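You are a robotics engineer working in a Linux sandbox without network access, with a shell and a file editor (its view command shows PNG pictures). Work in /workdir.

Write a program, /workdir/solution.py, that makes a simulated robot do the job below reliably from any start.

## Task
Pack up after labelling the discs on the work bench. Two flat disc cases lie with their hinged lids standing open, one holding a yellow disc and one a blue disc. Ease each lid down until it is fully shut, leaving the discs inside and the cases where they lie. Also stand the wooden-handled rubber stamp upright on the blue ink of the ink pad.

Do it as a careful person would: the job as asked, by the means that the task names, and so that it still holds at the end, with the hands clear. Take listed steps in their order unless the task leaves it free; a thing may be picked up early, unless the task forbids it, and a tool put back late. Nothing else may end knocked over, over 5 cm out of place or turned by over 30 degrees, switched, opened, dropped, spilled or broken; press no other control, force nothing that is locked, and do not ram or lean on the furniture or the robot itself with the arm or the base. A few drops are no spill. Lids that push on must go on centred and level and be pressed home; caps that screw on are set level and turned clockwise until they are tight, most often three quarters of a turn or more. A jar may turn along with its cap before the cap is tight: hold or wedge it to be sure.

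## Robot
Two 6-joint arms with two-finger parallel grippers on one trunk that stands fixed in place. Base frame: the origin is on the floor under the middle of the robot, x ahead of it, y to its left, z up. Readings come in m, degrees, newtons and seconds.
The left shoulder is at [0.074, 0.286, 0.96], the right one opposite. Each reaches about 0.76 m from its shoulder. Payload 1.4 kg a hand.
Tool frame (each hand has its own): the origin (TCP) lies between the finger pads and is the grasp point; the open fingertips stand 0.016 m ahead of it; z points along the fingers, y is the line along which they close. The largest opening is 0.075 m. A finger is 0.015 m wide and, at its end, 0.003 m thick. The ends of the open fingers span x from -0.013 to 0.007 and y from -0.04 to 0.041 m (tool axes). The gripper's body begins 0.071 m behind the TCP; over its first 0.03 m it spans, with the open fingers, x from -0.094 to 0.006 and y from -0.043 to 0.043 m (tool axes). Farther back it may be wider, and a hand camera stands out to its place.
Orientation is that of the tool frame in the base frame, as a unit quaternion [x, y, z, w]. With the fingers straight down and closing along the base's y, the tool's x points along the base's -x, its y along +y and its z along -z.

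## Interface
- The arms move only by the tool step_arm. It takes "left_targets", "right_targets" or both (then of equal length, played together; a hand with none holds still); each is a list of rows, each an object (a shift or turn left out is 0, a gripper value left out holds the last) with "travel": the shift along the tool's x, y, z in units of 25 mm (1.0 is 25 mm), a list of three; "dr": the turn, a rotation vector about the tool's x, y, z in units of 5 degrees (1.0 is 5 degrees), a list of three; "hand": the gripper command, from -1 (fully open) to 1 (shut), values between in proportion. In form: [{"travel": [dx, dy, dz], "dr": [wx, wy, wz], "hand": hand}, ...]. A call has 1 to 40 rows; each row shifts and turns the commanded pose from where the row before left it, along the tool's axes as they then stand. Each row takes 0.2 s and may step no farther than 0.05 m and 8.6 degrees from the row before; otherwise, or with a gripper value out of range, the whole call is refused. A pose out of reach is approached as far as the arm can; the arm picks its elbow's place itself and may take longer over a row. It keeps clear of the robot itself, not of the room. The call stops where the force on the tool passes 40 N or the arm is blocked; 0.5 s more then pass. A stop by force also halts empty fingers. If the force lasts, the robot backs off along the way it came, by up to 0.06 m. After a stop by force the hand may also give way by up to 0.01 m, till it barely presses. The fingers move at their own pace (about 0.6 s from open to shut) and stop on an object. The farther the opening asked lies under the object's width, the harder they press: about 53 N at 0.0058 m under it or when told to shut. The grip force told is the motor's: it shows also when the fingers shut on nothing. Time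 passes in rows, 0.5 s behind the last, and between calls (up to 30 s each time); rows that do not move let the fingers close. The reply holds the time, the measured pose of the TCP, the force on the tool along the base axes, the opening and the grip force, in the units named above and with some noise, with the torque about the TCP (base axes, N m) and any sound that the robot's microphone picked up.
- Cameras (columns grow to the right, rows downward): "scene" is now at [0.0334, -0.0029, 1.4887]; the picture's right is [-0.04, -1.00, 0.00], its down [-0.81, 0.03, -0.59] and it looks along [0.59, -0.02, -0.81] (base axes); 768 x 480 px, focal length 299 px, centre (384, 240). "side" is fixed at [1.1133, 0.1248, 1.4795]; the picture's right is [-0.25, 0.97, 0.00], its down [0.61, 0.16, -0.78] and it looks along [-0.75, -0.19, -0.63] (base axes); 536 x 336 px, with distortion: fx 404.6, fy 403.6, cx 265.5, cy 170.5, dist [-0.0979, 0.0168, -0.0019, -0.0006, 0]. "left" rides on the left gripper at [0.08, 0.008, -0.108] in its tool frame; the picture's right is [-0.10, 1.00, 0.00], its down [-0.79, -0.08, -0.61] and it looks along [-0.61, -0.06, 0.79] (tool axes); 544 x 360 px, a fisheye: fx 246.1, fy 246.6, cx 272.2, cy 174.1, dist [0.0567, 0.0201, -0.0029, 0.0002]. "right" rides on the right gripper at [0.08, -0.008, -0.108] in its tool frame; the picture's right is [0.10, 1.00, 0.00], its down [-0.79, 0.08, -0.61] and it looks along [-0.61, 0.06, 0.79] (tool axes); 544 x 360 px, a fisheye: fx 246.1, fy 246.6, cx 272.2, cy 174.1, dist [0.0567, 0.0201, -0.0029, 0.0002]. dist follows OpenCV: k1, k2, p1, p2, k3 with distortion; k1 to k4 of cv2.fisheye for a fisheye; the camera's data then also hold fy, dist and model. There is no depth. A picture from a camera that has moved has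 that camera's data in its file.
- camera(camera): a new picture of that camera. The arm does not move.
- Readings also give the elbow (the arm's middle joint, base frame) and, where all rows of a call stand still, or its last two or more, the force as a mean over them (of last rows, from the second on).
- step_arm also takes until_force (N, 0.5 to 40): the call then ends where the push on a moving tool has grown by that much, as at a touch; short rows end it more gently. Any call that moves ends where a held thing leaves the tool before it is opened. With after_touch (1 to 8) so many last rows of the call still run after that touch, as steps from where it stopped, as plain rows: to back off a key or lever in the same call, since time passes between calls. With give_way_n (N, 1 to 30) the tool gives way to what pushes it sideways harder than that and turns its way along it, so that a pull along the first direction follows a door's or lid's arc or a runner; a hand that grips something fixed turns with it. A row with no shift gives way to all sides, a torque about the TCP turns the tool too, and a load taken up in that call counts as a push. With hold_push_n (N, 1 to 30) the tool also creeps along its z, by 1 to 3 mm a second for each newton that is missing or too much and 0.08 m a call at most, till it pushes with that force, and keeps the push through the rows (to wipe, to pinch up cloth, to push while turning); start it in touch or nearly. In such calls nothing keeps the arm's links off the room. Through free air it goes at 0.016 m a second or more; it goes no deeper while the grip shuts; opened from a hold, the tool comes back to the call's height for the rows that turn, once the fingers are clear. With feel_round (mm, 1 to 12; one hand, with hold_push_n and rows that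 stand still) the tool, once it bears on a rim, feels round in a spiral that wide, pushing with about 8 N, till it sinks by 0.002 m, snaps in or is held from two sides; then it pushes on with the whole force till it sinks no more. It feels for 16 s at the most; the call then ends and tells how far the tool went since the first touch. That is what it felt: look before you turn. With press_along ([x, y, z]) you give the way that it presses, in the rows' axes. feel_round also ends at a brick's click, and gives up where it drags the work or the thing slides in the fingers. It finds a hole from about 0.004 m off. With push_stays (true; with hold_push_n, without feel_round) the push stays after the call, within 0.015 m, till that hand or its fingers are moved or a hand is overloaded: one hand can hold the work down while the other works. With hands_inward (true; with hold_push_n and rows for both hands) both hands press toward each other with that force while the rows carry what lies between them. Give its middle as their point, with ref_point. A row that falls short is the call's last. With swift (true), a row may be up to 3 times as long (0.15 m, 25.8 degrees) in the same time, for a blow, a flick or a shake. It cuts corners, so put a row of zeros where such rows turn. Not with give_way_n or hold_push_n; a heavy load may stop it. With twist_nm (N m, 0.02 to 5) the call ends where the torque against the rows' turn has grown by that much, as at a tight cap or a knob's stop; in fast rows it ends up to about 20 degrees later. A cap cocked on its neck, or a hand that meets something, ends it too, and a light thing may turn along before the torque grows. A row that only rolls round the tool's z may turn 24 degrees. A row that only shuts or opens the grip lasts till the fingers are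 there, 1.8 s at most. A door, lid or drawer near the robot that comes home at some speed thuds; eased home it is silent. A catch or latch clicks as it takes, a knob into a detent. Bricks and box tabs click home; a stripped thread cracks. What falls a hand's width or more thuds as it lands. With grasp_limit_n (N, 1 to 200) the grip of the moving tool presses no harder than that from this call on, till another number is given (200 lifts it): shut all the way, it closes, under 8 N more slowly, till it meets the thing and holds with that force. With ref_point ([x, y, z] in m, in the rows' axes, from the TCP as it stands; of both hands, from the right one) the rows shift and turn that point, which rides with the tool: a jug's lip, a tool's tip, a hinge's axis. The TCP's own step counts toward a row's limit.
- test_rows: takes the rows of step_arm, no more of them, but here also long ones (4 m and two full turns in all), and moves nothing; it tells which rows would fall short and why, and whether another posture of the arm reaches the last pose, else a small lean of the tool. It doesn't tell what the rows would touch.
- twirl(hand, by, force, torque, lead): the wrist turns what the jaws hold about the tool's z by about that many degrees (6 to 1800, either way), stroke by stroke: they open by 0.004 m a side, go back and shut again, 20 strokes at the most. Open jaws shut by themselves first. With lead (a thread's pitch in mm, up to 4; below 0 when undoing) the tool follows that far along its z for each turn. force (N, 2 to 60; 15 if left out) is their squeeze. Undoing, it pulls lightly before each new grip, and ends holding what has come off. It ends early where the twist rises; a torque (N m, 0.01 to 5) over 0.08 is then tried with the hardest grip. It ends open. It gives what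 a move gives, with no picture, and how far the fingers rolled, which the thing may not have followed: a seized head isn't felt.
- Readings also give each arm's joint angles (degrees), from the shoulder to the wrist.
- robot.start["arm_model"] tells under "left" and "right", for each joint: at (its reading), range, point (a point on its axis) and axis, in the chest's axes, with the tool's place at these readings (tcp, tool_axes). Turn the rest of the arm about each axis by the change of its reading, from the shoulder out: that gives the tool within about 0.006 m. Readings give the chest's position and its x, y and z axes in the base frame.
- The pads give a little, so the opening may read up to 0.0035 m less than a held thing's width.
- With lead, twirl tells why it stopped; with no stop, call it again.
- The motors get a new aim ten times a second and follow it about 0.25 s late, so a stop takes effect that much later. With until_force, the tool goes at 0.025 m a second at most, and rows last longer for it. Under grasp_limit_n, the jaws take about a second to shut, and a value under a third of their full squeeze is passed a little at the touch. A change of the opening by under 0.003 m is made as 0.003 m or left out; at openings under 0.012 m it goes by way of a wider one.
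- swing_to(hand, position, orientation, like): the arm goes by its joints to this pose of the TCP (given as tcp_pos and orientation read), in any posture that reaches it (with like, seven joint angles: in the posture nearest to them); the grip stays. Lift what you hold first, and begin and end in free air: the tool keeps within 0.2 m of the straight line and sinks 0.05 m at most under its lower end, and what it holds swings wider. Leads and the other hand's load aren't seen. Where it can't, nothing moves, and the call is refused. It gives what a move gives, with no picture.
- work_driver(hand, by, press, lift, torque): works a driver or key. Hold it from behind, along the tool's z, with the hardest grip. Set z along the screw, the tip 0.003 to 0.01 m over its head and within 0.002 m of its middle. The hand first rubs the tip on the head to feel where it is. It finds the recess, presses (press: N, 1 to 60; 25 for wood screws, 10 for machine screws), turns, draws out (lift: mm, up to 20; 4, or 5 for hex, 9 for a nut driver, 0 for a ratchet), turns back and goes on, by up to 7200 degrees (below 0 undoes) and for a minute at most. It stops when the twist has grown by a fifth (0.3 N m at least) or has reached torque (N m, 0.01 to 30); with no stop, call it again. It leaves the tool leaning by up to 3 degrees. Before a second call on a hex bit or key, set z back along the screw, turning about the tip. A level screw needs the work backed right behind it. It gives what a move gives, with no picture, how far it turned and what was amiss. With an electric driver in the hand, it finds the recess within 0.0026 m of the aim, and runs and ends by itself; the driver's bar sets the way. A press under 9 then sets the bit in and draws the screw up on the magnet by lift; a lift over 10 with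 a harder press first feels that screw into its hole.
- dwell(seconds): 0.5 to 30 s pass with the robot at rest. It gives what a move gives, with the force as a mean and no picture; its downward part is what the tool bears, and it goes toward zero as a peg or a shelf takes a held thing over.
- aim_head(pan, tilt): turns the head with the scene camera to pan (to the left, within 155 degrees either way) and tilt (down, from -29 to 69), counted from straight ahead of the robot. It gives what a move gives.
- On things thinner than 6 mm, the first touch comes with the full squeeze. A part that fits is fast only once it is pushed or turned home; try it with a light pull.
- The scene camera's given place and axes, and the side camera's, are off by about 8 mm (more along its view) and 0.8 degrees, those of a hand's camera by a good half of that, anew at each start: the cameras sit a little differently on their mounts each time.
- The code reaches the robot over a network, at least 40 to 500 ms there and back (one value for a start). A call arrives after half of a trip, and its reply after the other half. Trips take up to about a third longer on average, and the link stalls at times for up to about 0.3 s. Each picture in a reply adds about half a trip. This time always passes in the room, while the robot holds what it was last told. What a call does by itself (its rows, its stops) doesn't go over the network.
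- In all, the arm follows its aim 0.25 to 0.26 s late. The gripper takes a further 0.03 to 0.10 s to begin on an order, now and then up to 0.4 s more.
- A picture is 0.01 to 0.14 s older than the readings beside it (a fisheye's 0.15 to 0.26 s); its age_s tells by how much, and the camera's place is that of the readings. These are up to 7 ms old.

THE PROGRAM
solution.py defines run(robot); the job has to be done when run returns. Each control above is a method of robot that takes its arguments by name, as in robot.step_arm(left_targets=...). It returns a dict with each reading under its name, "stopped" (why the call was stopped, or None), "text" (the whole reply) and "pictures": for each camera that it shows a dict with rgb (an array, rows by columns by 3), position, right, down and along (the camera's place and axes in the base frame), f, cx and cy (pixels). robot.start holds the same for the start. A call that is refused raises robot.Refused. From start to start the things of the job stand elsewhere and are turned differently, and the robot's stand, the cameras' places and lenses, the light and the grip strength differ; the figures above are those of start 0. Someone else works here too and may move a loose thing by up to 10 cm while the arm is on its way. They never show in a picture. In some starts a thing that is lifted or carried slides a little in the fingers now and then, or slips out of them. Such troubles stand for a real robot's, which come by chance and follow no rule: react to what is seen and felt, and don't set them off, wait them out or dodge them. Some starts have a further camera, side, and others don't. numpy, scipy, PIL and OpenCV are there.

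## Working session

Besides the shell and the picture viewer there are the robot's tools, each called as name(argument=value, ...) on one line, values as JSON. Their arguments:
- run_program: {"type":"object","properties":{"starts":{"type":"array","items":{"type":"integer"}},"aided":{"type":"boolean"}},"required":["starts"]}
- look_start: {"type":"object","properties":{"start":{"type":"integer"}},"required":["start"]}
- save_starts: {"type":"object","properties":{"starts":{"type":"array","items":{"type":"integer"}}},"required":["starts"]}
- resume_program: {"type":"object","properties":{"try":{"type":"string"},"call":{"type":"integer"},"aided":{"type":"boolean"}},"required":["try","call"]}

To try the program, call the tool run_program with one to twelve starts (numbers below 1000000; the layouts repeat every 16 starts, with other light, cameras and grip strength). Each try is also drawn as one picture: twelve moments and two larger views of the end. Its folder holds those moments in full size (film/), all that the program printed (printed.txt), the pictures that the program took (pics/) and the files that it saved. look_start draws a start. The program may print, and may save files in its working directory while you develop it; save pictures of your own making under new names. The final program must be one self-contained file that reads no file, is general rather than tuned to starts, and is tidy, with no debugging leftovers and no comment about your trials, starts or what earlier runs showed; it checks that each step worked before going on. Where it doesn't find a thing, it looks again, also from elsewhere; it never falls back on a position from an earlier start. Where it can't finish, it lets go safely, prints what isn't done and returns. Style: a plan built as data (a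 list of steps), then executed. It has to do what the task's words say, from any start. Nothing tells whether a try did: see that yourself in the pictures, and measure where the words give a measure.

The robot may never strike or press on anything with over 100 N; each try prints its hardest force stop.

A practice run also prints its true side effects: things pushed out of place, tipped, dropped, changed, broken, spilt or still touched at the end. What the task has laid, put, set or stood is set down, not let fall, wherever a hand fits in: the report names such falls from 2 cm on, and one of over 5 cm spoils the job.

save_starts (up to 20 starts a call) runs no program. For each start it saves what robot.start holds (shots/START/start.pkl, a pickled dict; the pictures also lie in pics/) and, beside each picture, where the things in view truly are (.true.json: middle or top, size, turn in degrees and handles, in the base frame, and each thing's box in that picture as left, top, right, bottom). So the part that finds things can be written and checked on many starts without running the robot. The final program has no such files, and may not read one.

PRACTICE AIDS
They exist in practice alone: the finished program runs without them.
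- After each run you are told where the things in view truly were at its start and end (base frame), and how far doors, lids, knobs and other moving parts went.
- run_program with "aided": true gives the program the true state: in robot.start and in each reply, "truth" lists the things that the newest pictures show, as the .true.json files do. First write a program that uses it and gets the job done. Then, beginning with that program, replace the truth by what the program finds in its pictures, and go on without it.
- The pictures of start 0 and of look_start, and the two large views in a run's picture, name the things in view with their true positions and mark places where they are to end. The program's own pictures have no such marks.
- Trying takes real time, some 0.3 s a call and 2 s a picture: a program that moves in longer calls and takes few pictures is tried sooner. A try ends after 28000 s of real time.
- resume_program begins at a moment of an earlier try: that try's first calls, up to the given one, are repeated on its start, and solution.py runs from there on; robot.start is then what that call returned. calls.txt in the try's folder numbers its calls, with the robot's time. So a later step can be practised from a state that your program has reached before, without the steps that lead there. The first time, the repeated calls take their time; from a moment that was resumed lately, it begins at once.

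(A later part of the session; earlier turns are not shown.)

View /workdir/runs/012_start3/film.png

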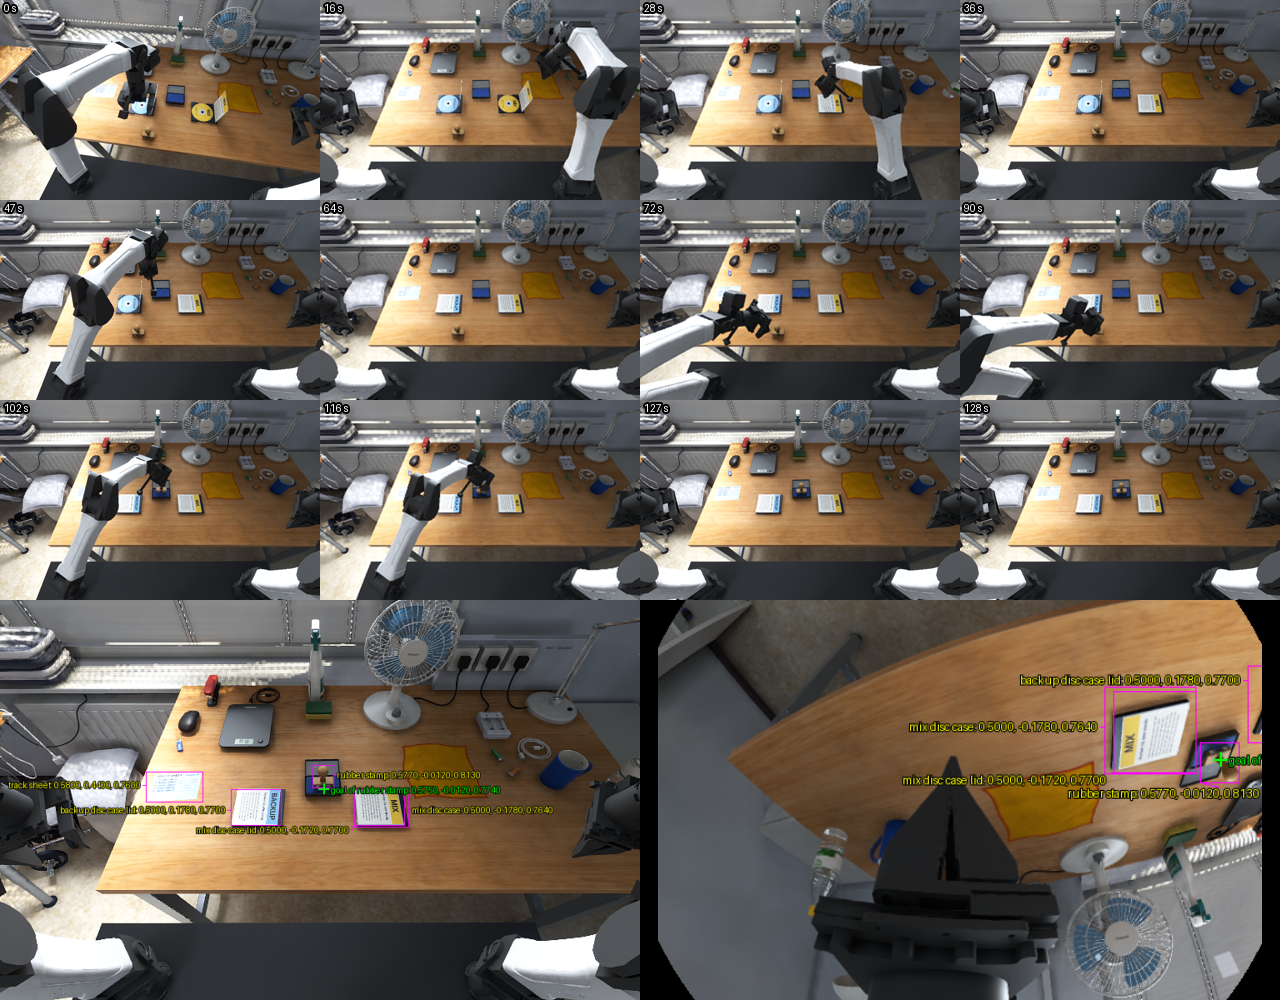

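```bash
cd /workdir && wc -l src/*.py && cat build.sh && cat src/a_head.py src/b_vision.py
```

```text
  130 src/a_head.py
    3 src/b_stub.py
  415 src/b_vision.py
  196 src/c_arm.py
  134 src/d_plan.py
   54 src/e_aided.py
   19 src/e_exp.py
  283 src/e_job.py
   53 src/x_log.py
 1287 total
#!/bin/sh
cd /workdir; cat src/a_head.py src/b_vision.py src/c_arm.py src/d_plan.py src/e_job.py > clean.py
if [ "$1" = clean ]; then cp clean.py solution.py; else cat clean.py src/x_log.py "$@" > solution.py; fi
python3 -m py_compile solution.py && wc -l solution.py
"""Shut the two disc cases and stand the rubber stamp on the ink of the ink pad.

Poses are 4 x 4 matrices in the base frame; lengths are in metres, angles in degrees.
Things are found by fitting their outlines to pictures: roughly with the head camera, then
closely with the camera of the hand that works on them.
"""
import itertools
import math
from collections import namedtuple
from functools import partial

import cv2
import numpy as np
from scipy.spatial.transform import Rotation

BENCH_Z = 0.76
WORK_AREA = ((0.20, 0.84), (-0.42, 0.42))

# A case's frame lies on the bench under the middle of its disc, y pointing away from the hinge.
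DISC_RADIUS, DISC_Z = 0.060, 0.005
CASE_BOX = ((-0.0625, -0.079, 0.0), (0.0625, 0.063, 0.012))
OPEN_CASE_BOX = ((-0.0625, -0.095, 0.0), (0.0625, 0.063, 0.14))
HINGE_Y, HINGE_Z, LID_LENGTH, LID_OPEN = -0.066, 0.010, 0.129, 100.0

# The ink's frame lies in the middle of the ink, x along its long side.
INK_HALF, INK_Z = (0.052, 0.0312), 0.014
PAD_BOX = ((-0.055, -0.108, -INK_Z), (0.055, 0.108, 0.002))

# The stamp's frame lies in the middle of its sole, x along the block, z up the handle.
BLOCK_HALF, BLOCK_Z = (0.031, 0.015), (0.004, 0.015)
KNOB_Z, KNOB_WIDTH, STAMP_HEIGHT = 0.061, 0.030, 0.078
STAMP_BOX = ((-0.031, -0.016, 0.0), (0.031, 0.016, STAMP_HEIGHT))
STAMP_HULL = np.array([(x * half_x, y * half_y, z) for x in (-1, 1) for y in (-1, 1) for half_x, half_y, z in
                       ((*BLOCK_HALF, 0.0), (*BLOCK_HALF, BLOCK_Z[1]), (0.015, 0.015, KNOB_Z))])


class Setback(Exception):
    """An attempt at a step cannot go on."""


# ---------------------------------------------------------------- geometry

def shift(x=0.0, y=0.0, z=0.0):
    """Pure translation; arrays give a stack of poses."""
    offsets = np.stack(np.broadcast_arrays(x, y, z), -1)
    poses = np.broadcast_to(np.eye(4), offsets.shape[:-1] + (4, 4)).copy()
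    poses[..., :3, 3] = offsets
    return poses


def turn(axis, angle):
    """Pure rotation about the axis "x", "y" or "z"; an array gives a stack of poses."""
    angle = np.radians(angle)
    i, j = {"x": (1, 2), "y": (2, 0), "z": (0, 1)}[axis]
    poses = np.broadcast_to(np.eye(4), angle.shape + (4, 4)).copy()
    poses[..., i, i] = poses[..., j, j] = np.cos(angle)
    poses[..., j, i], poses[..., i, j] = np.sin(angle), -np.sin(angle)
    return poses


def spun(point, twist):
    """Rotation about a point by a rotation vector."""
    pose = shift(*point)
    pose[:3, :3] = Rotation.from_rotvec(twist, degrees=True).as_matrix()
    return pose @ shift(*-np.asarray(point))


def circle(count):
    """Points spread evenly round the level unit circle."""
    angles = np.linspace(0, 2 * np.pi, count, endpoint=False)
    return np.c_[np.cos(angles), np.sin(angles), np.zeros(count)]


def place(pose):
    return pose[..., :3, 3]


def heading(pose):
    return math.degrees(math.atan2(pose[1, 0], pose[0, 0]))


def lean(pose):
    return math.degrees(math.acos(np.clip(pose[2, 2], -1.0, 1.0)))


def wrap(angle, period=360.0):
    return (angle + period / 2) % period - period / 2


def carry(pose, points):
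    """Points given in the pose's frame, expressed in the base frame."""
    return points @ np.swapaxes(pose[..., :3, :3], -1, -2) + pose[..., None, :3, 3]


def lowest(stamp):
    """Height of the stamp's lowest point."""
    return carry(stamp, STAMP_HULL)[..., 2].min(-1)


def twist_to(start, end):
    """The rotation vector, in base axes, that turns one pose like the other."""
    return Rotation.from_matrix(end[:3, :3] @ start[:3, :3].T).as_rotvec(degrees=True)


def knob_of(stamp):
    return place(stamp @ shift(z=KNOB_Z))


def apart(a, b):
    """Horizontal distance between two poses."""
    return float(np.linalg.norm((place(a) - place(b))[:2]))


def between(start, end, step, swing):
    """Poses that lead straight from start to end in steps of at most that length and angle."""
    twist = Rotation.from_matrix(start[:3, :3].T @ end[:3, :3]).as_rotvec()
    way = place(end) - place(start)
    count = max(1, math.ceil(max(np.linalg.norm(way) / step,
                                 np.degrees(np.linalg.norm(twist)) / swing) - 1e-6))
    share = np.arange(1, count + 1)[:, None] / count
    poses = shift(*(place(start) + share * way).T)
    poses[:, :3, :3] = start[:3, :3] @ Rotation.from_rotvec(share * twist).as_matrix()
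    return poses


def pointing(azimuth, tilt):
    """Tool orientation: jaws level, fingers tilted from straight down toward the azimuth."""
    return turn("z", azimuth) @ turn("y", 180.0 - np.asarray(tilt, float))


# ---------------------------------------------------------------- pictures

BINS = 24      # directions that edges are sorted into
UNSEEN = 0.25  # evidence for an edge that is hidden or outside the picture


def ramp(value, low, high):
    return np.clip((value - low) / (high - low), 0.0, 1.0)


def woodiness(rgb):
    """From 0 to 1: how much each colour is the beige of wood, neither grey nor full yellow."""
    red, green, blue = np.moveaxis(np.log(rgb + 8), -1, 0)
    return (ramp(red - blue, 0.1, 0.25) * ramp(red - green, 0.02, 0.08)
            * ramp(green - blue, 0.05, 0.12) * ramp(blue - green, -0.9, -0.7))


class Picture:
    """A picture with its lens, and maps of the evidence for edges of each kind and direction."""

    def __init__(self, data):
        self.rgb = np.asarray(data["rgb"], np.float32)
        self.height, self.width = self.rgb.shape[:2]
        self.eye = np.array(data["position"], float)
        self.axes = np.array([data["right"], data["down"], data["along"]], float)
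        self.focal = np.array([data["f"], data.get("fy", data["f"])], float)
        self.centre = np.array([data["cx"], data["cy"]], float)
        self.fisheye = data.get("model") == "fisheye"
        dist = np.r_[data.get("dist", []), np.zeros(5)]
        self.dist = dist[:4] if self.fisheye else dist[[0, 1, 4]]
        self.maps = {}

    def radius(self, angle):
        """Distance from the picture's centre, in focal lengths, of a ray this far off axis."""
        r = angle if self.fisheye else np.tan(np.minimum(angle, 1.2))
        return r * (1 + sum(k * r ** (2 * i + 2) for i, k in enumerate(self.dist)))

    def project(self, points):
        local = (points - self.eye) @ self.axes.T
        off = np.maximum(np.hypot(local[..., 0], local[..., 1]), 1e-9)
        scale = self.radius(np.arctan2(off, local[..., 2])) / off
        return self.centre + self.focal * local[..., :2] * scale[..., None]

    def ray(self, pixel):
        flat = (np.asarray(pixel, float) - self.centre) / self.focal
        off = max(np.linalg.norm(flat), 1e-9)
        angles = np.linspace(0, 1.5 if self.fisheye else 1.1, 600)
        angle = np.interp(off, np.maximum.accumulate(self.radius(angles)), angles)
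        return np.r_[flat / off * math.sin(angle), math.cos(angle)] @ self.axes

    def shows(self, points, border=0):
        pixels = self.project(points)
        return ((pixels >= border) & (pixels <= (self.width - 1 - border, self.height - 1 - border))).all(-1)

    def colours(self, points):
        u, v = np.clip(np.rint(self.project(points)), 0, (self.width - 1, self.height - 1)).astype(int).T
        return self.rgb[v, u]

    def evidence(self, cue):
        """For each outward direction, how much each pixel looks like an edge of this kind."""
        if cue not in self.maps:
            smooth = cv2.GaussianBlur(self.rgb, (0, 0), 0.8)
            red, green, blue = np.moveaxis(smooth, -1, 0)
            inside = None
            if cue == "ink":
                layers = 5 * np.sqrt(np.maximum(blue - np.maximum(red, green), 0) + 25)[..., None]
                inside = ramp((blue - np.maximum(red, green)) / (blue + 25), 0.05, 0.15)
            elif cue == "bright":
                layers = 3 * np.sqrt(smooth.max(-1, keepdims=True) + 10)
            else:
                layers = 20 * np.log(smooth + 20)
            if cue == "wood":
                inside = woodiness(smooth)
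            self.maps[cue] = edge_maps(layers, inside, signed=cue in ("ink", "bright"))
        return self.maps[cue]

    def blank(self, cue, points):
        """Take the evidence for this kind of edge as unknown on and around the points' hull."""
        mask = np.zeros((self.height, self.width), np.uint8)
        cv2.fillConvexPoly(mask, cv2.convexHull(np.rint(self.project(points)).astype(np.int32)), 1)
        self.evidence(cue)[:, cv2.dilate(mask, np.ones((9, 9), np.uint8)) > 0] = UNSEEN


def edge_maps(layers, inside, signed):
    """Edge strength by direction, levelled to the local contrast and gated by the inner colour."""
    height, width = layers.shape[:2]
    dx, dy = (cv2.Sobel(layers, cv2.CV_32F, *order, scale=1 / 8).reshape(layers.shape) for order in ((1, 0), (0, 1)))
    xx, xy, yy = (dx * dx).mean(-1), (dx * dy).mean(-1), (dy * dy).mean(-1)
    contrast = np.sqrt(cv2.GaussianBlur(xx + yy, (0, 0), 1.6) + 0.5) * 1.35
    maps = np.empty((BINS, height, width), np.float32)
    for k in range(BINS):
        c, s = math.cos(2 * math.pi * k / BINS), math.sin(2 * math.pi * k / BINS)
        across = np.sqrt(np.maximum(c * c * xx + 2 * c * s * xy + s * s * yy, 0))
        along = np.sqrt(np.maximum(s * s * xx - 2 * c * s * xy + c * c * yy, 0))
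        if signed:
            across = -(c * dx + s * dy)[..., 0]
        maps[k] = np.clip((across - 0.8 * along) / contrast, 0, None)
        if inside is not None:
            maps[k] *= cv2.warpAffine(inside, np.float32([[1, 0, 2 * c], [0, 1, 2 * s]]), (width, height))
    return maps


# ---------------------------------------------------------------- outlines of the things

# Samples along edges in a thing's own frame: each with its outward normal across the line of
# sight and the length that it stands for.
Outline = namedtuple("Outline", "points normals lengths")
Model = namedtuple("Model", "outline cue middle")


def joined(*outlines):
    return Outline(*(np.concatenate(part) for part in zip(*outlines)))


def kept(outline, keep):
    return Outline(*(part[keep] for part in outline))


def lines(starts, ends, middle, eye, spacing):
    """Outline of straight edges whose outer side faces away from the middle."""
    counts = np.ceil(np.linalg.norm(ends - starts, axis=1) / spacing).astype(int)
    edge = np.repeat(np.arange(len(counts)), counts)
    pieces = ((ends - starts) / counts[:, None])[edge]
    points = starts[edge] + (np.arange(len(edge)) - (np.cumsum(counts) - counts)[edge] + 0.5)[:, None] * pieces
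    sight = points - eye
    normals = np.cross(pieces, sight / np.linalg.norm(sight, axis=1, keepdims=True))
    lengths = np.linalg.norm(normals, axis=1) + 1e-9
    outward = np.sign(np.sum(normals * (points - middle), 1))
    return Outline(points, normals * (outward / lengths)[:, None], lengths)


def loop(corners, eye, spacing):
    corners = np.asarray(corners, float)
    return lines(corners, np.roll(corners, -1, 0), corners.mean(0), eye, spacing)


def rectangle(x, y, z):
    return np.array([(x[0], y[0], z), (x[1], y[0], z), (x[1], y[1], z), (x[0], y[1], z)], float)


def prism(plan, low, high, eye, spacing):
    """Silhouette and level creases of an upright prism on a convex, anticlockwise plan."""
    under, over = (np.c_[plan, np.full(len(plan), z)] for z in (low, high))
    run = np.roll(plan, -1, 0) - plan
    facing = run[:, 1] * (eye[0] - plan[:, 0]) - run[:, 0] * (eye[1] - plan[:, 1]) > 0
    lower, upper, posts = facing | (eye[2] < low), facing | (eye[2] > high), facing != np.roll(facing, 1)
    return lines(np.r_[under[lower], over[upper], under[posts]],
                 np.r_[np.roll(under, -1, 0)[lower], np.roll(over, -1, 0)[upper], over[posts]],
                 (under + over).mean(0) / 2, eye, spacing)


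def behind_box(points, eye, low, high):
    sight = eye - points
    sight[sight == 0] = 1e-9
    near, far = (np.asarray(low) - points) / sight, (np.asarray(high) - points) / sight
    return np.maximum(np.minimum(near, far).max(1), 0) < np.minimum(np.maximum(near, far).min(1), 1)


HANDLE_Z = np.array([0.015, 0.0205, 0.026, 0.0315, 0.036, 0.040, 0.044, 0.048, 0.052, 0.056, KNOB_Z])
HANDLE_R = np.array([0.0086, 0.0082, 0.0078, 0.0073, 0.0073, 0.0081, 0.0092, 0.0106, 0.0124, 0.0141, 0.0156])
BLOCK_PLAN = np.array([(0.031, 0.013), (0.029, 0.015), (-0.029, 0.015), (-0.031, 0.013),
                       (-0.031, -0.013), (-0.029, -0.015), (0.029, -0.015), (0.031, -0.013)])


def stamp_outline(eye):
    """The block as a prism, the handle as the envelope of balls along its axis."""
    spacing = max(0.002, np.linalg.norm(eye) / 250)
    centres = np.outer(HANDLE_Z, (0, 0, 1))
    sight = centres[-1] - eye
    first = np.cross(sight, (0, 1e-6, 1))
    second = np.cross(first, sight)
    first, second = first / np.linalg.norm(first), second / np.linalg.norm(second)
    spokes = circle(int(2 * np.pi * HANDLE_R[-1] / spacing))[:, :2] @ (first, second)
    knob = Outline(centres[-1] + HANDLE_R[-1] * spokes, spokes, np.full(len(spokes), spacing))
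    slope = np.clip(np.gradient(HANDLE_R, HANDLE_Z) / max(second[2], 1e-3), -0.9, 0.9)[:, None]
    flanks = [centres + HANDLE_R[:, None] * (side * np.sqrt(1 - slope ** 2) * first - slope * second)
              for side in (-1, 1)]
    parts = [lines(flank[:-1], flank[1:], centres[5], eye, spacing) for flank in flanks]
    outline = joined(knob, *parts, prism(BLOCK_PLAN, *BLOCK_Z, eye, spacing))
    rays = outline.points - eye
    rays /= np.linalg.norm(rays, axis=1, keepdims=True)
    misses = np.linalg.norm(np.cross(rays[:, None], centres - eye), axis=-1)
    covered = (misses < HANDLE_R - 0.0007).any(1) & ((outline.points[:, 2] > BLOCK_Z[1]) | (eye[2] > BLOCK_Z[1]))
    core = np.c_[np.outer((-1, 1), BLOCK_PLAN.max(0) - 0.002), np.add(BLOCK_Z, (0.001, -0.001))]
    return kept(outline, ~covered & ~behind_box(outline.points, eye, *core))


def ink_outline(eye):
    x, y = INK_HALF
    return loop(rectangle((-x, x), (-y, y), 0), eye, max(0.003, np.linalg.norm(eye) / 200))


def disc_outline(eye):
    return loop(circle(60) * DISC_RADIUS + (0, 0, DISC_Z), eye, 1.0)


def open_case_outline(eye):
    """Tray and disc, as far as the standing lid leaves them in sight, and the lid."""
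    (x0, y0, _), (x1, y1, _) = CASE_BOX
    spacing = max(0.004, np.linalg.norm(eye) / 150)
    lid = shift(0, HINGE_Y, HINGE_Z) @ turn("x", LID_OPEN)
    flat = joined(prism(rectangle((x0, x1), (y0, y1), 0)[:, :2], 0.0, 0.008, eye, spacing), disc_outline(eye))
    from_lid = np.linalg.inv(lid)
    hidden = behind_box(carry(from_lid, flat.points), carry(from_lid, eye[None])[0],
                        (x0, 0.004, -0.001), (x1, LID_LENGTH, 0.001))
    return joined(kept(flat, ~hidden), loop(carry(lid, rectangle((-0.06, 0.06), (0.005, 0.125), 0)), eye, spacing))


STAMP = Model(stamp_outline, "wood", (0.0, 0.0, 0.035))
INK = Model(ink_outline, "ink", (0.0, 0.0, 0.0))
DISC = Model(disc_outline, "bright", (0.0, 0.0, DISC_Z))
OPEN_CASE = Model(open_case_outline, "plain", (0.0, -0.04, 0.03))


# ---------------------------------------------------------------- fitting outlines to pictures

Match = namedtuple("Match", "score pose")


def ranked(matches):
    return sorted(matches, key=lambda match: -match.score)


def trace(picture, model, pose):
    """The outline at a pose: base-frame points, pixels, pixel normals, direction bins, weights."""
    outline = model.outline(carry(np.linalg.inv(pose), picture.eye[None])[0])
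    points = carry(pose, outline.points)
    pixels = picture.project(points)
    normals = picture.project(points + 1e-4 * outline.normals @ pose[:3, :3].T) - pixels
    normals /= np.linalg.norm(normals, axis=1, keepdims=True) + 1e-12
    bins = np.rint(np.arctan2(normals[:, 1], normals[:, 0]) * BINS / (2 * np.pi)).astype(int) % BINS
    return points, pixels, normals, bins, outline.lengths / outline.lengths.sum()


def slide(picture, model, seeds, reach, on_bench, slop=1, count=4):
    """The best matches among the seed poses, each slid over the picture by up to reach metres."""
    kernel, pad = np.ones((2 * slop + 1,) * 2, np.uint8), 160
    maps = np.array([np.pad(cv2.blur(cv2.dilate(layer, kernel), (3, 3)), pad, constant_values=UNSEEN)
                     for layer in picture.evidence(model.cue)])
    matches = []
    for seed in seeds:
        middle = place(seed @ shift(*model.middle))
        distance = np.linalg.norm(middle - picture.eye)
        span = int(min(pad // 2, reach * picture.focal[0] / distance + 1))
        if not picture.shows(middle, -span):
            continue
        _, pixels, _, bins, weights = trace(picture, model, seed)
        scores = np.zeros((2 * span + 1, 2 * span + 1), np.float32)
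        corners = np.rint(pixels).astype(int) + pad - span
        usable = ((corners >= 0) & (corners + 2 * span < maps.shape[:0:-1])).all(1)
        for (u, v), k, weight in zip(corners[usable], bins[usable], weights[usable].astype(np.float32)):
            scores += weight * maps[k, v:v + 2 * span + 1, u:u + 2 * span + 1]
        v, u = np.unravel_index(scores.argmax(), scores.shape)
        ray = picture.ray(picture.project(middle) + (u - span, v - span))
        if on_bench:
            distance = (middle[2] - picture.eye[2]) / min(ray[2], -0.05)
        matches.append(Match(float(scores[v, u]), shift(*(picture.eye + distance * ray - middle)) @ seed))
    return ranked(matches)[:count]


def refine(picture, model, pose, prior, freedom, levels=(1.5, 0.6, 0.25)):
    """Polish a match by random search on the edge evidence across its outline.

    freedom holds how far the pose may be from the prior one: three shifts and three turns.
    """
    rng = np.random.default_rng(0)
    maps = picture.evidence(model.cue)
    freedom = np.r_[freedom[:3], np.radians(freedom[3:])] + 1e-7
    offsets = np.arange(-12, 12.01, 0.25)
    for softness in levels:
        middle = place(pose @ shift(*model.middle))
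        points, pixels, normals, bins, weights = trace(picture, model, pose)
        u, v = np.moveaxis(pixels[:, None] + offsets[:, None] * normals[:, None], -1, 0)
        rows = np.clip(v, 0, picture.height - 1) + bins[:, None] * picture.height
        profiles = cv2.remap(maps.reshape(-1, picture.width), u.astype(np.float32), rows.astype(np.float32),
                             cv2.INTER_LINEAR)
        profiles[(u < 0) | (u > picture.width - 1) | (v < 0) | (v > picture.height - 1)] = UNSEEN
        profiles = cv2.GaussianBlur(profiles, (33, 1), softness * 4)
        motions = [np.broadcast_to(axis, points.shape) for axis in np.eye(3)]
        motions += [np.cross(axis, points - middle) for axis in np.eye(3)]
        rates = np.array([np.sum((picture.project(points + 1e-4 * motion) - pixels) * normals, 1) * 1e4
                          for motion in motions])
        astray = np.r_[middle - place(prior @ shift(*model.middle)),
                       Rotation.from_matrix(pose[:3, :3] @ prior[:3, :3].T).as_rotvec()]
        best = np.zeros(6)
        spread = np.linalg.inv((rates * weights) @ rates.T / (1.2 * softness) ** 2 + np.diag(freedom ** -2.0))
        for _ in range(7):
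            trials = best + rng.standard_normal((400, 6)) @ np.linalg.cholesky(spread).T
            trials[0] = best
            columns = np.clip(np.rint((trials @ rates + 12) * 4).astype(int), 0, len(offsets) - 1)
            scores = profiles[np.arange(len(points)), columns] @ weights
            order = np.argsort(0.004 * (((trials + astray) / freedom) ** 2).sum(1) - scores)
            best, score = trials[order[0]], float(scores[order[0]])
            spread = 0.3 * spread + 0.7 * np.cov(trials[order[:40]].T)
        pose = shift(*best[:3]) @ spun(middle, np.degrees(best[3:])) @ pose
    return Match(score, pose)


def search_level(picture, model, seeds, reach, count):
    """Matches near the seed poses for a thing that keeps their height and lean."""
    return ranked(refine(picture, model, match.pose, match.pose, (0.05, 0.05, 0.0, 0.0, 0.0, 30.0))
                  for match in slide(picture, model, seeds, reach, True, count=count))


def search_bench(picture, model, attitudes, cell, count):
    """Matches anywhere in the work area for a thing resting in one of these attitudes."""
    (x0, x1), (y0, y1) = WORK_AREA
    seeds = [shift(x, y, BENCH_Z) @ attitude for x in np.arange(x0 + cell / 2, x1, cell)
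             for y in np.arange(y0 + cell / 2, y1, cell) for attitude in attitudes]
    return search_level(picture, model, seeds, 0.55 * cell, count)


def search_near(picture, model, expected, reach, turns=(0,), axis=(0, 0, 1), tilt=4.0):
    """The best match, free in all six ways, around where a hand camera should see the thing.

    The thing is also tried turned by each of the turns about the axis.
    """
    middle = place(expected @ shift(*model.middle))
    sight = (middle - picture.eye) / np.linalg.norm(middle - picture.eye)
    seeds = [shift(*depth * sight) @ spun(middle, np.multiply(axis, angle)) @ expected
             for depth in np.linspace(-reach, reach, 1 + 2 * round(reach / 0.012)) for angle in turns]
    freedom = np.r_[(reach,) * 3, (tilt, tilt, 6.0) + np.abs(axis) * max(turns)]
    matches = [refine(picture, model, match.pose, expected, freedom, (2.5, 1.4, 0.6, 0.25))
               for match in slide(picture, model, seeds, reach, False, slop=2, count=6)]
    return max(matches, key=lambda match: match.score, default=Match(0.0, expected))


# ---------------------------------------------------------------- finding the things from afar

def stamp_distance(points):
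    """Signed distance from the stamp to points in its frame."""
    beyond = np.abs(points - (0, 0, BLOCK_Z[1] / 2)) - (*BLOCK_HALF, BLOCK_Z[1] / 2)
    block = np.linalg.norm(np.maximum(beyond, 0), axis=-1) + np.minimum(beyond.max(-1), 0)
    radius = np.linalg.norm(points[..., :2], axis=-1, keepdims=True)
    return np.minimum(block, (np.hypot(radius, points[..., 2:] - HANDLE_Z) - HANDLE_R).min(-1))


def shading_likeness(picture, pose):
    """Correlation of the picture with the shades that light from above gives the stamp."""
    size, inverse = 31, np.linalg.inv(pose)
    sight = place(pose @ shift(*STAMP.middle)) - picture.eye
    frame = np.linalg.svd(sight[None])[2][1:]
    rays = sight + np.stack(np.meshgrid(*[np.linspace(-0.05, 0.05, size)] * 2), -1).reshape(-1, 2) @ frame
    rays /= np.linalg.norm(rays, axis=1, keepdims=True)
    floor = (lowest(pose) - picture.eye[2]) / np.minimum(rays[:, 2:], -0.05)
    depth = np.full_like(floor, np.linalg.norm(sight) - 0.06)
    for _ in range(16):
        depth = np.minimum(depth + stamp_distance(carry(inverse, picture.eye + depth * rays))[:, None], floor)
    points = picture.eye + depth * rays
    sky = 0.7 * (circle(6) + (0, 0, 1))
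    light = sum(np.clip(stamp_distance(carry(inverse, points[:, None] + step * sky)) / step, -0.3, 0.7).mean(1)
                for step in (0.01, 0.03))
    distance, colours = stamp_distance(carry(inverse, points)), picture.colours(points)
    on_stamp, shades = distance < 0.001, np.log(colours.sum(1) + 20)
    shades = np.clip(shades - np.median(shades[on_stamp]), -0.5, 0.5)
    bare = cv2.erode(np.where(on_stamp, 1.0, woodiness(colours)).reshape(size, size), np.ones((5, 5))).ravel()
    spread = np.cov(light, shades, aweights=np.where(on_stamp, 1.0, bare * (distance < 0.04)) + 1e-6)
    return spread[0, 1] / math.sqrt(spread[0, 0] * spread[1, 1] + 1e-12), woodiness(colours[on_stamp]).mean()


def as_stamp(picture, match):
    """The match scored anew: wood on wood shows faint edges, so its shading counts as well,
    and so does having edges on all sides."""
    _, pixels, _, bins, weights = trace(picture, STAMP, match.pose)
    u, v = np.clip(np.rint(pixels), 0, (picture.width - 1, picture.height - 1)).astype(int).T
    edges, sectors = picture.evidence(STAMP.cue)[bins, v, u], bins * 6 // BINS
    by_sector = np.bincount(sectors, edges * weights, 6) / (np.bincount(sectors, weights, 6) + 1e-9)
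    likeness, wooden = shading_likeness(picture, match.pose)
    return Match((match.score + likeness + np.sort(by_sector)[:3].mean()) * wooden, match.pose)


def stamp_matches(picture):
    """Candidates for the stamp, standing or, if none is convincing, also lying."""
    standing = turn("z", np.arange(0.0, 180.0, 12.0))
    matches = [as_stamp(picture, match) for match in search_bench(picture, STAMP, standing, 0.1, 30)]
    if max((match.score for match in matches), default=0.0) < 1.2:
        for lying in (turn("x", 90.0), turn("y", 107.0)):
            lying = shift(z=-lowest(lying)) @ lying
            attitudes = turn("z", np.arange(0.0, 360.0, 12.0)) @ lying
            matches += [as_stamp(picture, match) for match in search_bench(picture, STAMP, attitudes, 0.1, 30)]
    return ranked(matches)


def find_stamp(picture):
    return next((match.pose for match in stamp_matches(picture) if match.score > 1.0), None)


def find_ink(picture):
    attitudes = shift(z=INK_Z) @ turn("z", np.arange(0.0, 180.0, 8.0))
    for match in search_bench(picture, INK, attitudes, 0.12, 8):
        red, green, blue = np.median(picture.colours(carry(match.pose, circle(24) * (0.045, 0.025, 0))), 0)
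        if match.score > 0.42 and blue > 1.4 * max(red, green):
            return match.pose
    return None


def find_open_case(picture, colour):
    """The case whose disc of that colour lies open to view."""
    for disc in search_bench(picture, DISC, [np.eye(4)], 0.08, 12):
        red, _, blue = np.median(picture.colours(carry(disc.pose, circle(24) * 0.045)), 0)
        if disc.score > 0.55 and colour == ("yellow" if red > blue else "blue"):
            seeds = disc.pose @ turn("z", np.arange(0.0, 360.0, 6.0))
            return search_level(picture, OPEN_CASE, seeds, 0.003, 5)[0].pose
    return None


def find_stamp_on_ink(picture):
    """The pose of a stamp that stands on or by the ink, in the ink's frame."""
    ink = find_ink(picture)
    if ink is None:
        return None
    seeds = ink @ turn("z", np.arange(0.0, 180.0, 10.0))
    matches = ranked(as_stamp(picture, match) for match in search_level(picture, STAMP, seeds, 0.04, 8))
    return next((np.linalg.inv(ink) @ match.pose for match in matches if match.score > 0.8), None)
```

```bash
cd /workdir && cat src/c_arm.py src/d_plan.py
```

```text
# ---------------------------------------------------------------- the arms

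UPPER_ARM, FOREARM, FOREARM_BEND, WRIST_LINK = 0.264, 0.2522, 13.76, 0.074
SHOULDER_OUT, SHOULDER_Z, TOOL_FROM_WRIST = 0.02, 0.96, (0.044, 0.0, 0.166)
# The elbow is kept well bent: a nearly straight arm holds its height badly.
JOINT_RANGE = np.array([(-140, 140), (-88, 118), (36, 175), (-88, 88), (-88, 88), (-118, 118)], float)
TRUNK = (np.eye(4), ((-0.2, -0.45, 0.0), (0.165, 0.45, 0.852)))
FULL_OPENING, FINGERTIP, TRAVEL_Z = 0.075, 0.016, 1.0


def hand_spheres(opening):
    """Spheres (x, y, z, radius) in the tool frame that cover fingers, body and camera."""
    half = opening / 2
    spheres = [(0.087, 0, -0.118, 0.020), (0.055, 0, -0.125, 0.012), (0.02, 0, -0.125, 0.012),
               (-0.044, 0, -0.13, 0.036), (-0.044, 0, -0.18, 0.04), (-0.044, 0, -0.24, 0.05)]
    for side in (-1, 1):
        spheres += [(-0.002, side * (half + 0.002), 0.012, 0.004),
                    (-0.004, side * (half + 0.004), -0.005, 0.008),
                    (-0.010, side * (half + 0.007), -0.028, 0.013),
                    (-0.008, side * (half + 0.010), -0.055, 0.014),
                    (-0.045, side * (half + 0.008), -0.055, 0.014)]
        spheres += [(x, side * 0.034, -0.087, 0.018) for x in (-0.008, -0.044, -0.08)]
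    return np.array(spheres, float)


def distance_to(points, obstacles):
    """Distance from each point to the nearest of the (pose, box) obstacles."""
    distance = np.full(points.shape[:-1], np.inf)
    for pose, (low, high) in obstacles:
        local = (points - place(pose)) @ pose[:3, :3]
        distance = np.minimum(distance, np.linalg.norm(local - np.clip(local, low, high), axis=-1))
    return distance


def clearance(tools, opening, obstacles):
    """Least distance from the hand, at each tool pose, to the bench, the trunk and the obstacles."""
    spheres = hand_spheres(opening)
    centres = carry(tools, spheres[:, :3])
    room = np.minimum(centres[..., 2] - BENCH_Z, distance_to(centres, [TRUNK, *obstacles]))
    return (room - spheres[:, 3]).min(-1)


class Link:
    """The robot's controls, with its newest readings and the sounds that it has heard."""

    def __init__(self, robot):
        self.robot, self.readings, self.sounds = robot, dict(robot.start), []
        self.cameras = set(robot.start.get("pictures", ()))

    def call(self, control, **arguments):
        try:
            reply = getattr(self.robot, control)(**arguments)
        except self.robot.Refused as refusal:
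            raise Setback(f"{control} was refused: {refusal}") from refusal
        self.readings.update(reply)
        if reply.get("heard"):
            self.sounds.append(str(reply["heard"]))
        return reply

    def heard(self, sound):
        return any(sound in heard for heard in self.sounds)

    def picture(self, camera):
        return Picture(self.call("camera", camera=camera)["pictures"][camera])


class Arm:
    """One arm: its kinematics, the pose that it was last told (aim) and its moves."""

    def __init__(self, link, side):
        self.link, self.side = link, side
        sign = 1 if side == "left" else -1
        self.mount = np.array([0.06, 0.3 * sign, SHOULDER_Z])
        self.rest = shift(0.24, 0.45 * sign, 1.02) @ pointing(25 * sign, 12)
        self.lookout = shift(0.36, 0.1 * sign, 1.06) @ pointing(-15 * sign, 5)
        self.aim = self.pose

    @property
    def pose(self):
        pose = shift(*self.link.readings[f"{self.side}_tcp_pos"])
        pose[:3, :3] = Rotation.from_quat(self.link.readings[f"{self.side}_orientation"]).as_matrix()
        return pose

    @property
    def gap(self):
        return self.link.readings[f"{self.side}_finger_gap"]

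    @property
    def holding(self):
        return 0.008 < self.gap < 0.045

    def joints(self, tools):
        """Joint angles for tool poses; the elbow is straight where a pose lies out of reach."""
        wrist = place(tools @ shift(*-np.array(TOOL_FROM_WRIST))) - self.mount
        yaw = np.degrees(np.arctan2(wrist[..., 1], wrist[..., 0]))
        m = turn("z", -yaw) @ tools @ turn("y", -90)
        pitch = np.arctan2(-m[..., 2, 0], m[..., 0, 0])
        sway = np.arcsin(np.clip(m[..., 1, 0], -1, 1))
        roll = np.arctan2(-m[..., 1, 2], m[..., 1, 1])
        out = np.hypot(wrist[..., 0], wrist[..., 1]) - SHOULDER_OUT - WRIST_LINK * np.cos(pitch)
        up = wrist[..., 2] + WRIST_LINK * np.sin(pitch)
        fold = np.arccos(np.clip((out ** 2 + up ** 2 - UPPER_ARM ** 2 - FOREARM ** 2)
                                 / (2 * UPPER_ARM * FOREARM), -1, 1))
        shoulder = np.degrees(np.arctan2(out, up) - np.arctan2(FOREARM * np.sin(fold),
                                                               UPPER_ARM + FOREARM * np.cos(fold)))
        elbow = np.degrees(fold) + FOREARM_BEND
        return np.stack([yaw, shoulder, elbow, wrap(np.degrees(pitch) + 90 - shoulder - elbow),
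                         np.degrees(sway), np.degrees(roll)], -1)

    def tools(self, joints):
        """Tool poses for joint angles."""
        yaw, shoulder, elbow, pitch, sway, roll = np.moveaxis(joints, -1, 0)
        return (shift(*self.mount) @ turn("z", yaw) @ shift(x=SHOULDER_OUT) @ turn("y", shoulder)
                @ shift(z=UPPER_ARM) @ turn("y", elbow - FOREARM_BEND) @ shift(z=FOREARM)
                @ turn("y", pitch + FOREARM_BEND - 90) @ shift(x=WRIST_LINK) @ turn("z", sway)
                @ turn("x", roll) @ turn("y", 90) @ shift(*TOOL_FROM_WRIST))

    def slack(self, tools):
        """How far the tightest joint stays from its limit at each tool pose."""
        joints = self.joints(tools)
        spare = np.minimum(joints - JOINT_RANGE[:, 0], JOINT_RANGE[:, 1] - joints)
        return (spare * (1, 1, 1, 1, 0.7, 1)).min(-1)

    def follow(self, poses, step=0.03, swing=6.0, opening=None, **options):
        """Lead the aim through the poses; tells why the arm was stopped, or None."""
        path = [self.aim]
        for pose in poses:
            path.extend(between(path[-1], pose, step, swing))
        for first in range(0, len(path) - 1, 40):
            part, rows = path[first:first + 41], []
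            for before, after in zip(part, part[1:]):
                change = np.linalg.inv(before) @ after
                twist = Rotation.from_matrix(change[:3, :3]).as_rotvec(degrees=True)
                rows.append({"travel": (place(change) / 0.025).tolist(), "dr": (twist / 5).tolist()})
                if opening is not None:
                    rows[-1]["hand"] = 1 - 2 * opening / FULL_OPENING
            stopped = self.link.call("step_arm", **{f"{self.side}_targets": rows}, **options)["stopped"]
            self.aim = part[-1]
            if not stopped and np.linalg.norm(place(self.pose) - place(self.aim)) > 0.04:
                stopped = "it fell short"
            if stopped:
                self.aim = self.pose
                return stopped
        return None

    def move(self, poses, **options):
        stopped = self.follow(poses, **options)
        if stopped:
            raise Setback(f"the {self.side} arm was stopped: {stopped}")

    def reach(self, target, tolerance=0.002, step=0.012, rounds=3):
        """Bring the measured pose to the target, aiming past it by what the soft joints lag."""
        self.move([target, target], step=step, swing=4.0)
        for _ in range(rounds):
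            miss = place(target) - place(self.pose)
            if np.linalg.norm(miss) < tolerance:
                break
            aim = shift(*np.clip(place(self.aim) + miss - place(target), -0.018, 0.018)) @ target
            self.move([aim, aim], step=step)

    def grip(self, opening, rows=4, **options):
        self.move([self.aim] * rows, opening=opening, **options)

    def touch_down(self, least, most, firmness=2):
        """Sink in short steps until the hand rests on something; tells whether it does.

        Before it has sunk by the least depth, a halt may be the joints' friction.
        """
        top, halts = self.pose[2, 3], 0
        while top - self.pose[2, 3] < most:
            before = self.pose[2, 3]
            self.move([shift(z=-0.003) @ self.aim] * 2)
            halts = halts + 1 if before - self.pose[2, 3] < 0.001 else 0
            if halts >= (firmness if top - self.pose[2, 3] > least else 7):
                return True
        return False

    def overhead(self, pose):
        """Joint angles at travelling height over the pose, drawn in as far as the reach needs."""
        yaw = math.radians(self.joints(pose)[0])
        outward = np.array(sorted(np.arange(-0.25, 0.08, 0.01), key=abs))
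        raised = shift(outward * math.cos(yaw), outward * math.sin(yaw), max(0.0, TRAVEL_Z - pose[2, 3])) @ pose
        slack = self.slack(raised)
        return np.clip(self.joints(raised[np.argmax(slack > min(12.0, slack.max() - 0.1))]), *JOINT_RANGE.T)

    def travel(self, target, opening=None):
        """Rise, swing over by the joints and come down to the target."""
        first, last = self.overhead(self.aim), self.overhead(target)
        arc = self.tools(np.linspace(first, last, 2 + int(np.abs(last - first).max() / 5)))
        arc[1:-1, 2, 3] = np.maximum(arc[1:-1, 2, 3], TRAVEL_Z)
        self.move([*arc, target], step=0.04, swing=8.0, opening=opening)

    def park(self):
        if np.linalg.norm(place(self.aim) - place(self.rest)) > 0.02:
            self.travel(self.rest)


# ---------------------------------------------------------------- choosing the moves

PUSH_RADIUS, PUSH_END = 0.095, 13.0
CARRY_HEIGHT, STAND_OFF = 0.032, 0.075

Push = namedtuple("Push", "arm attitude")
Transfer = namedtuple("Transfer", "arm grasp target cost")


def push_path(case, attitude):
    """Tool poses that take the shut fingertips from behind the lid along its arc."""
    angles = np.radians(np.linspace(90, PUSH_END, 12))
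    y = HINGE_Y + np.r_[-0.07, PUSH_RADIUS * np.cos(angles)]
    z = HINGE_Z + np.r_[PUSH_RADIUS, PUSH_RADIUS * np.sin(angles)]
    tips = place(case @ shift(0, y, z))
    return shift(*tips.T) @ attitude[..., None, :, :] @ shift(z=-FINGERTIP)


def plan_push(arms, case, obstacles):
    """The arm and tool attitude that follow the lid's arc with most room to spare."""
    azimuth, tilt = (grid.ravel() for grid in np.meshgrid(np.arange(-180, 180, 5), np.arange(15, 61, 5)))
    attitudes = pointing(azimuth, tilt)
    paths = push_path(case, attitudes)
    lean_in = attitudes[:, :3, 2] @ case[:3, 1]
    room = clearance(paths, 0.0, obstacles).min(-1)
    options = []
    for arm in arms:
        slack = arm.slack(np.concatenate([shift(z=0.06) @ paths[:, :1], paths], 1)).min(-1)
        cost = (np.maximum(0, 16 - slack) / 8 + np.maximum(0, 0.025 - room) / 0.008
                + np.abs(lean_in - 0.25) * 3 + tilt / 60)
        cost[(slack < 3) | (room < 0.008) | (lean_in < -0.1)] = np.inf
        options.append((cost.min(), Push(arm, attitudes[cost.argmin()])))
    cost, push = min(options, key=lambda option: option[0])
    if not np.isfinite(cost):
        raise Setback("no hand can follow the lid's arc")
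    return push


def backed_off(tool, distance):
    """The tool drawn back along its fingers, and raised a little."""
    return shift(z=0.3 * distance) @ tool @ shift(z=-distance)


def carried(stamp, floor=BENCH_Z):
    """The stamp at carrying height: over the flat things, yet with no long way to fall."""
    return shift(z=floor + CARRY_HEIGHT - lowest(stamp)) @ stamp


def carry_path(start, end, step, swing, floor=BENCH_Z):
    """Poses of the stamp at carrying height, its knob going straight from start to end."""
    knob = shift(z=KNOB_Z)
    way = between(start @ knob, end @ knob, step, swing) @ np.linalg.inv(knob)
    return carried(np.concatenate([[start], way]), floor)


def knob_grasps():
    """Tool poses in the stamp's frame that pinch the knob across, with a cost for each.

    Deep pinches from the side are best; shallow ones serve where the stamp lies on the bench.
    """
    around, tilt, depth = (grid.ravel() for grid in np.meshgrid(
        np.arange(0, 360, 5), np.arange(-66, 67, 3), (0.003, -0.006)))
    return (shift(z=KNOB_Z) @ pointing(around, tilt) @ shift(0.003, 0.0, depth),
            ((tilt - 45) / 30) ** 2 + 4.0 * (depth < 0))


def strain(arm, tools, opening, obstacles):
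    """Cost of each series of tool poses: joints near their limits, the hand near other things."""
    cost = np.full(len(tools), np.inf)
    slack = arm.slack(tools).min(-1)
    within = slack > 3
    room = clearance(tools[within], opening, obstacles).min(-1)
    cost[within] = np.where(room < 0.004, np.inf, (np.maximum(0, 25 - slack[within]) / 12) ** 2
                            + (np.maximum(0, 0.025 - room) / 0.01) ** 2)
    return cost


def handling_strain(arm, stamp, grasps, obstacles):
    """Cost of taking or leaving the stamp at this pose with each grasp."""
    tools = stamp @ grasps
    return strain(arm, np.stack([tools, backed_off(tools, STAND_OFF), shift(z=0.01) @ carried(stamp) @ grasps], 1),
                  FULL_OPENING, obstacles)


def delivery_strain(arm, stamp, target, grasps, obstacles):
    """Cost of carrying the stamp to the target and leaving it there, with each grasp."""
    cost = handling_strain(arm, target, grasps, obstacles)
    able = np.isfinite(cost)
    way = carry_path(stamp, target, 0.06, 20.0) @ grasps[able, None]
    cost[able] += 0.25 * strain(arm, way, KNOB_WIDTH, obstacles)
    return cost


def plan_transfer(arms, stamp, targets, obstacles):
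    """The easiest way, if any, to take the stamp to one of the (pose, cost) targets."""
    grasps, preference = knob_grasps()
    options = []
    for arm in arms:
        taking = preference + handling_strain(arm, stamp, grasps, obstacles)
        able = np.isfinite(taking)
        for target, extra in targets if able.any() else ():
            cost = taking[able] + extra + delivery_strain(arm, stamp, target, grasps[able], obstacles)
            if np.isfinite(cost.min()):
                options.append(Transfer(arm, grasps[able][cost.argmin()], target, float(cost.min())))
    return min(options, key=lambda option: option.cost, default=None)


def ink_targets(ink):
    """Poses that put the whole sole on the ink, with a cost for being askew."""
    return [(ink @ turn("z", flip + skew), (skew / 6) ** 2) for flip in (0, 180) for skew in (0, -6, 6, -12, 12)]


def free_spots(stamp, obstacles, count):
    """Bare places on the bench before the robot, nearest to the stamp first."""
    spots = np.array([(x, y, BENCH_Z) for x in np.arange(0.36, 0.57, 0.05) for y in np.arange(-0.15, 0.16, 0.05)])
    spots = spots[distance_to(spots, obstacles) > 0.055]
    return spots[np.argsort(np.linalg.norm(spots - place(stamp), axis=1))][:count]


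def plan_stamp_move(arms, stamp, ink, obstacles):
    """A transfer onto the ink or, where that is too hard, to a spot that makes it easier."""
    options = [plan_transfer(arms, stamp, ink_targets(ink), obstacles)]
    if options[0] is None or options[0].cost > 12:
        spots = [shift(*spot) @ turn("z", angle) for spot in free_spots(stamp, obstacles, 3)
                 for angle in range(0, 180, 30)]
        onward = [(spot, plan_transfer(arms, spot, ink_targets(ink), obstacles)) for spot in spots]
        stages = [(spot @ turn("z", flip), transfer.cost + 5) for spot, transfer in onward if transfer
                  for flip in (0, 180)]
        options.append(plan_transfer(arms, stamp, stages, obstacles))
    if not any(options):
        raise Setback("no hand can take the stamp to the ink")
    return min(filter(None, options), key=lambda option: option.cost)
```

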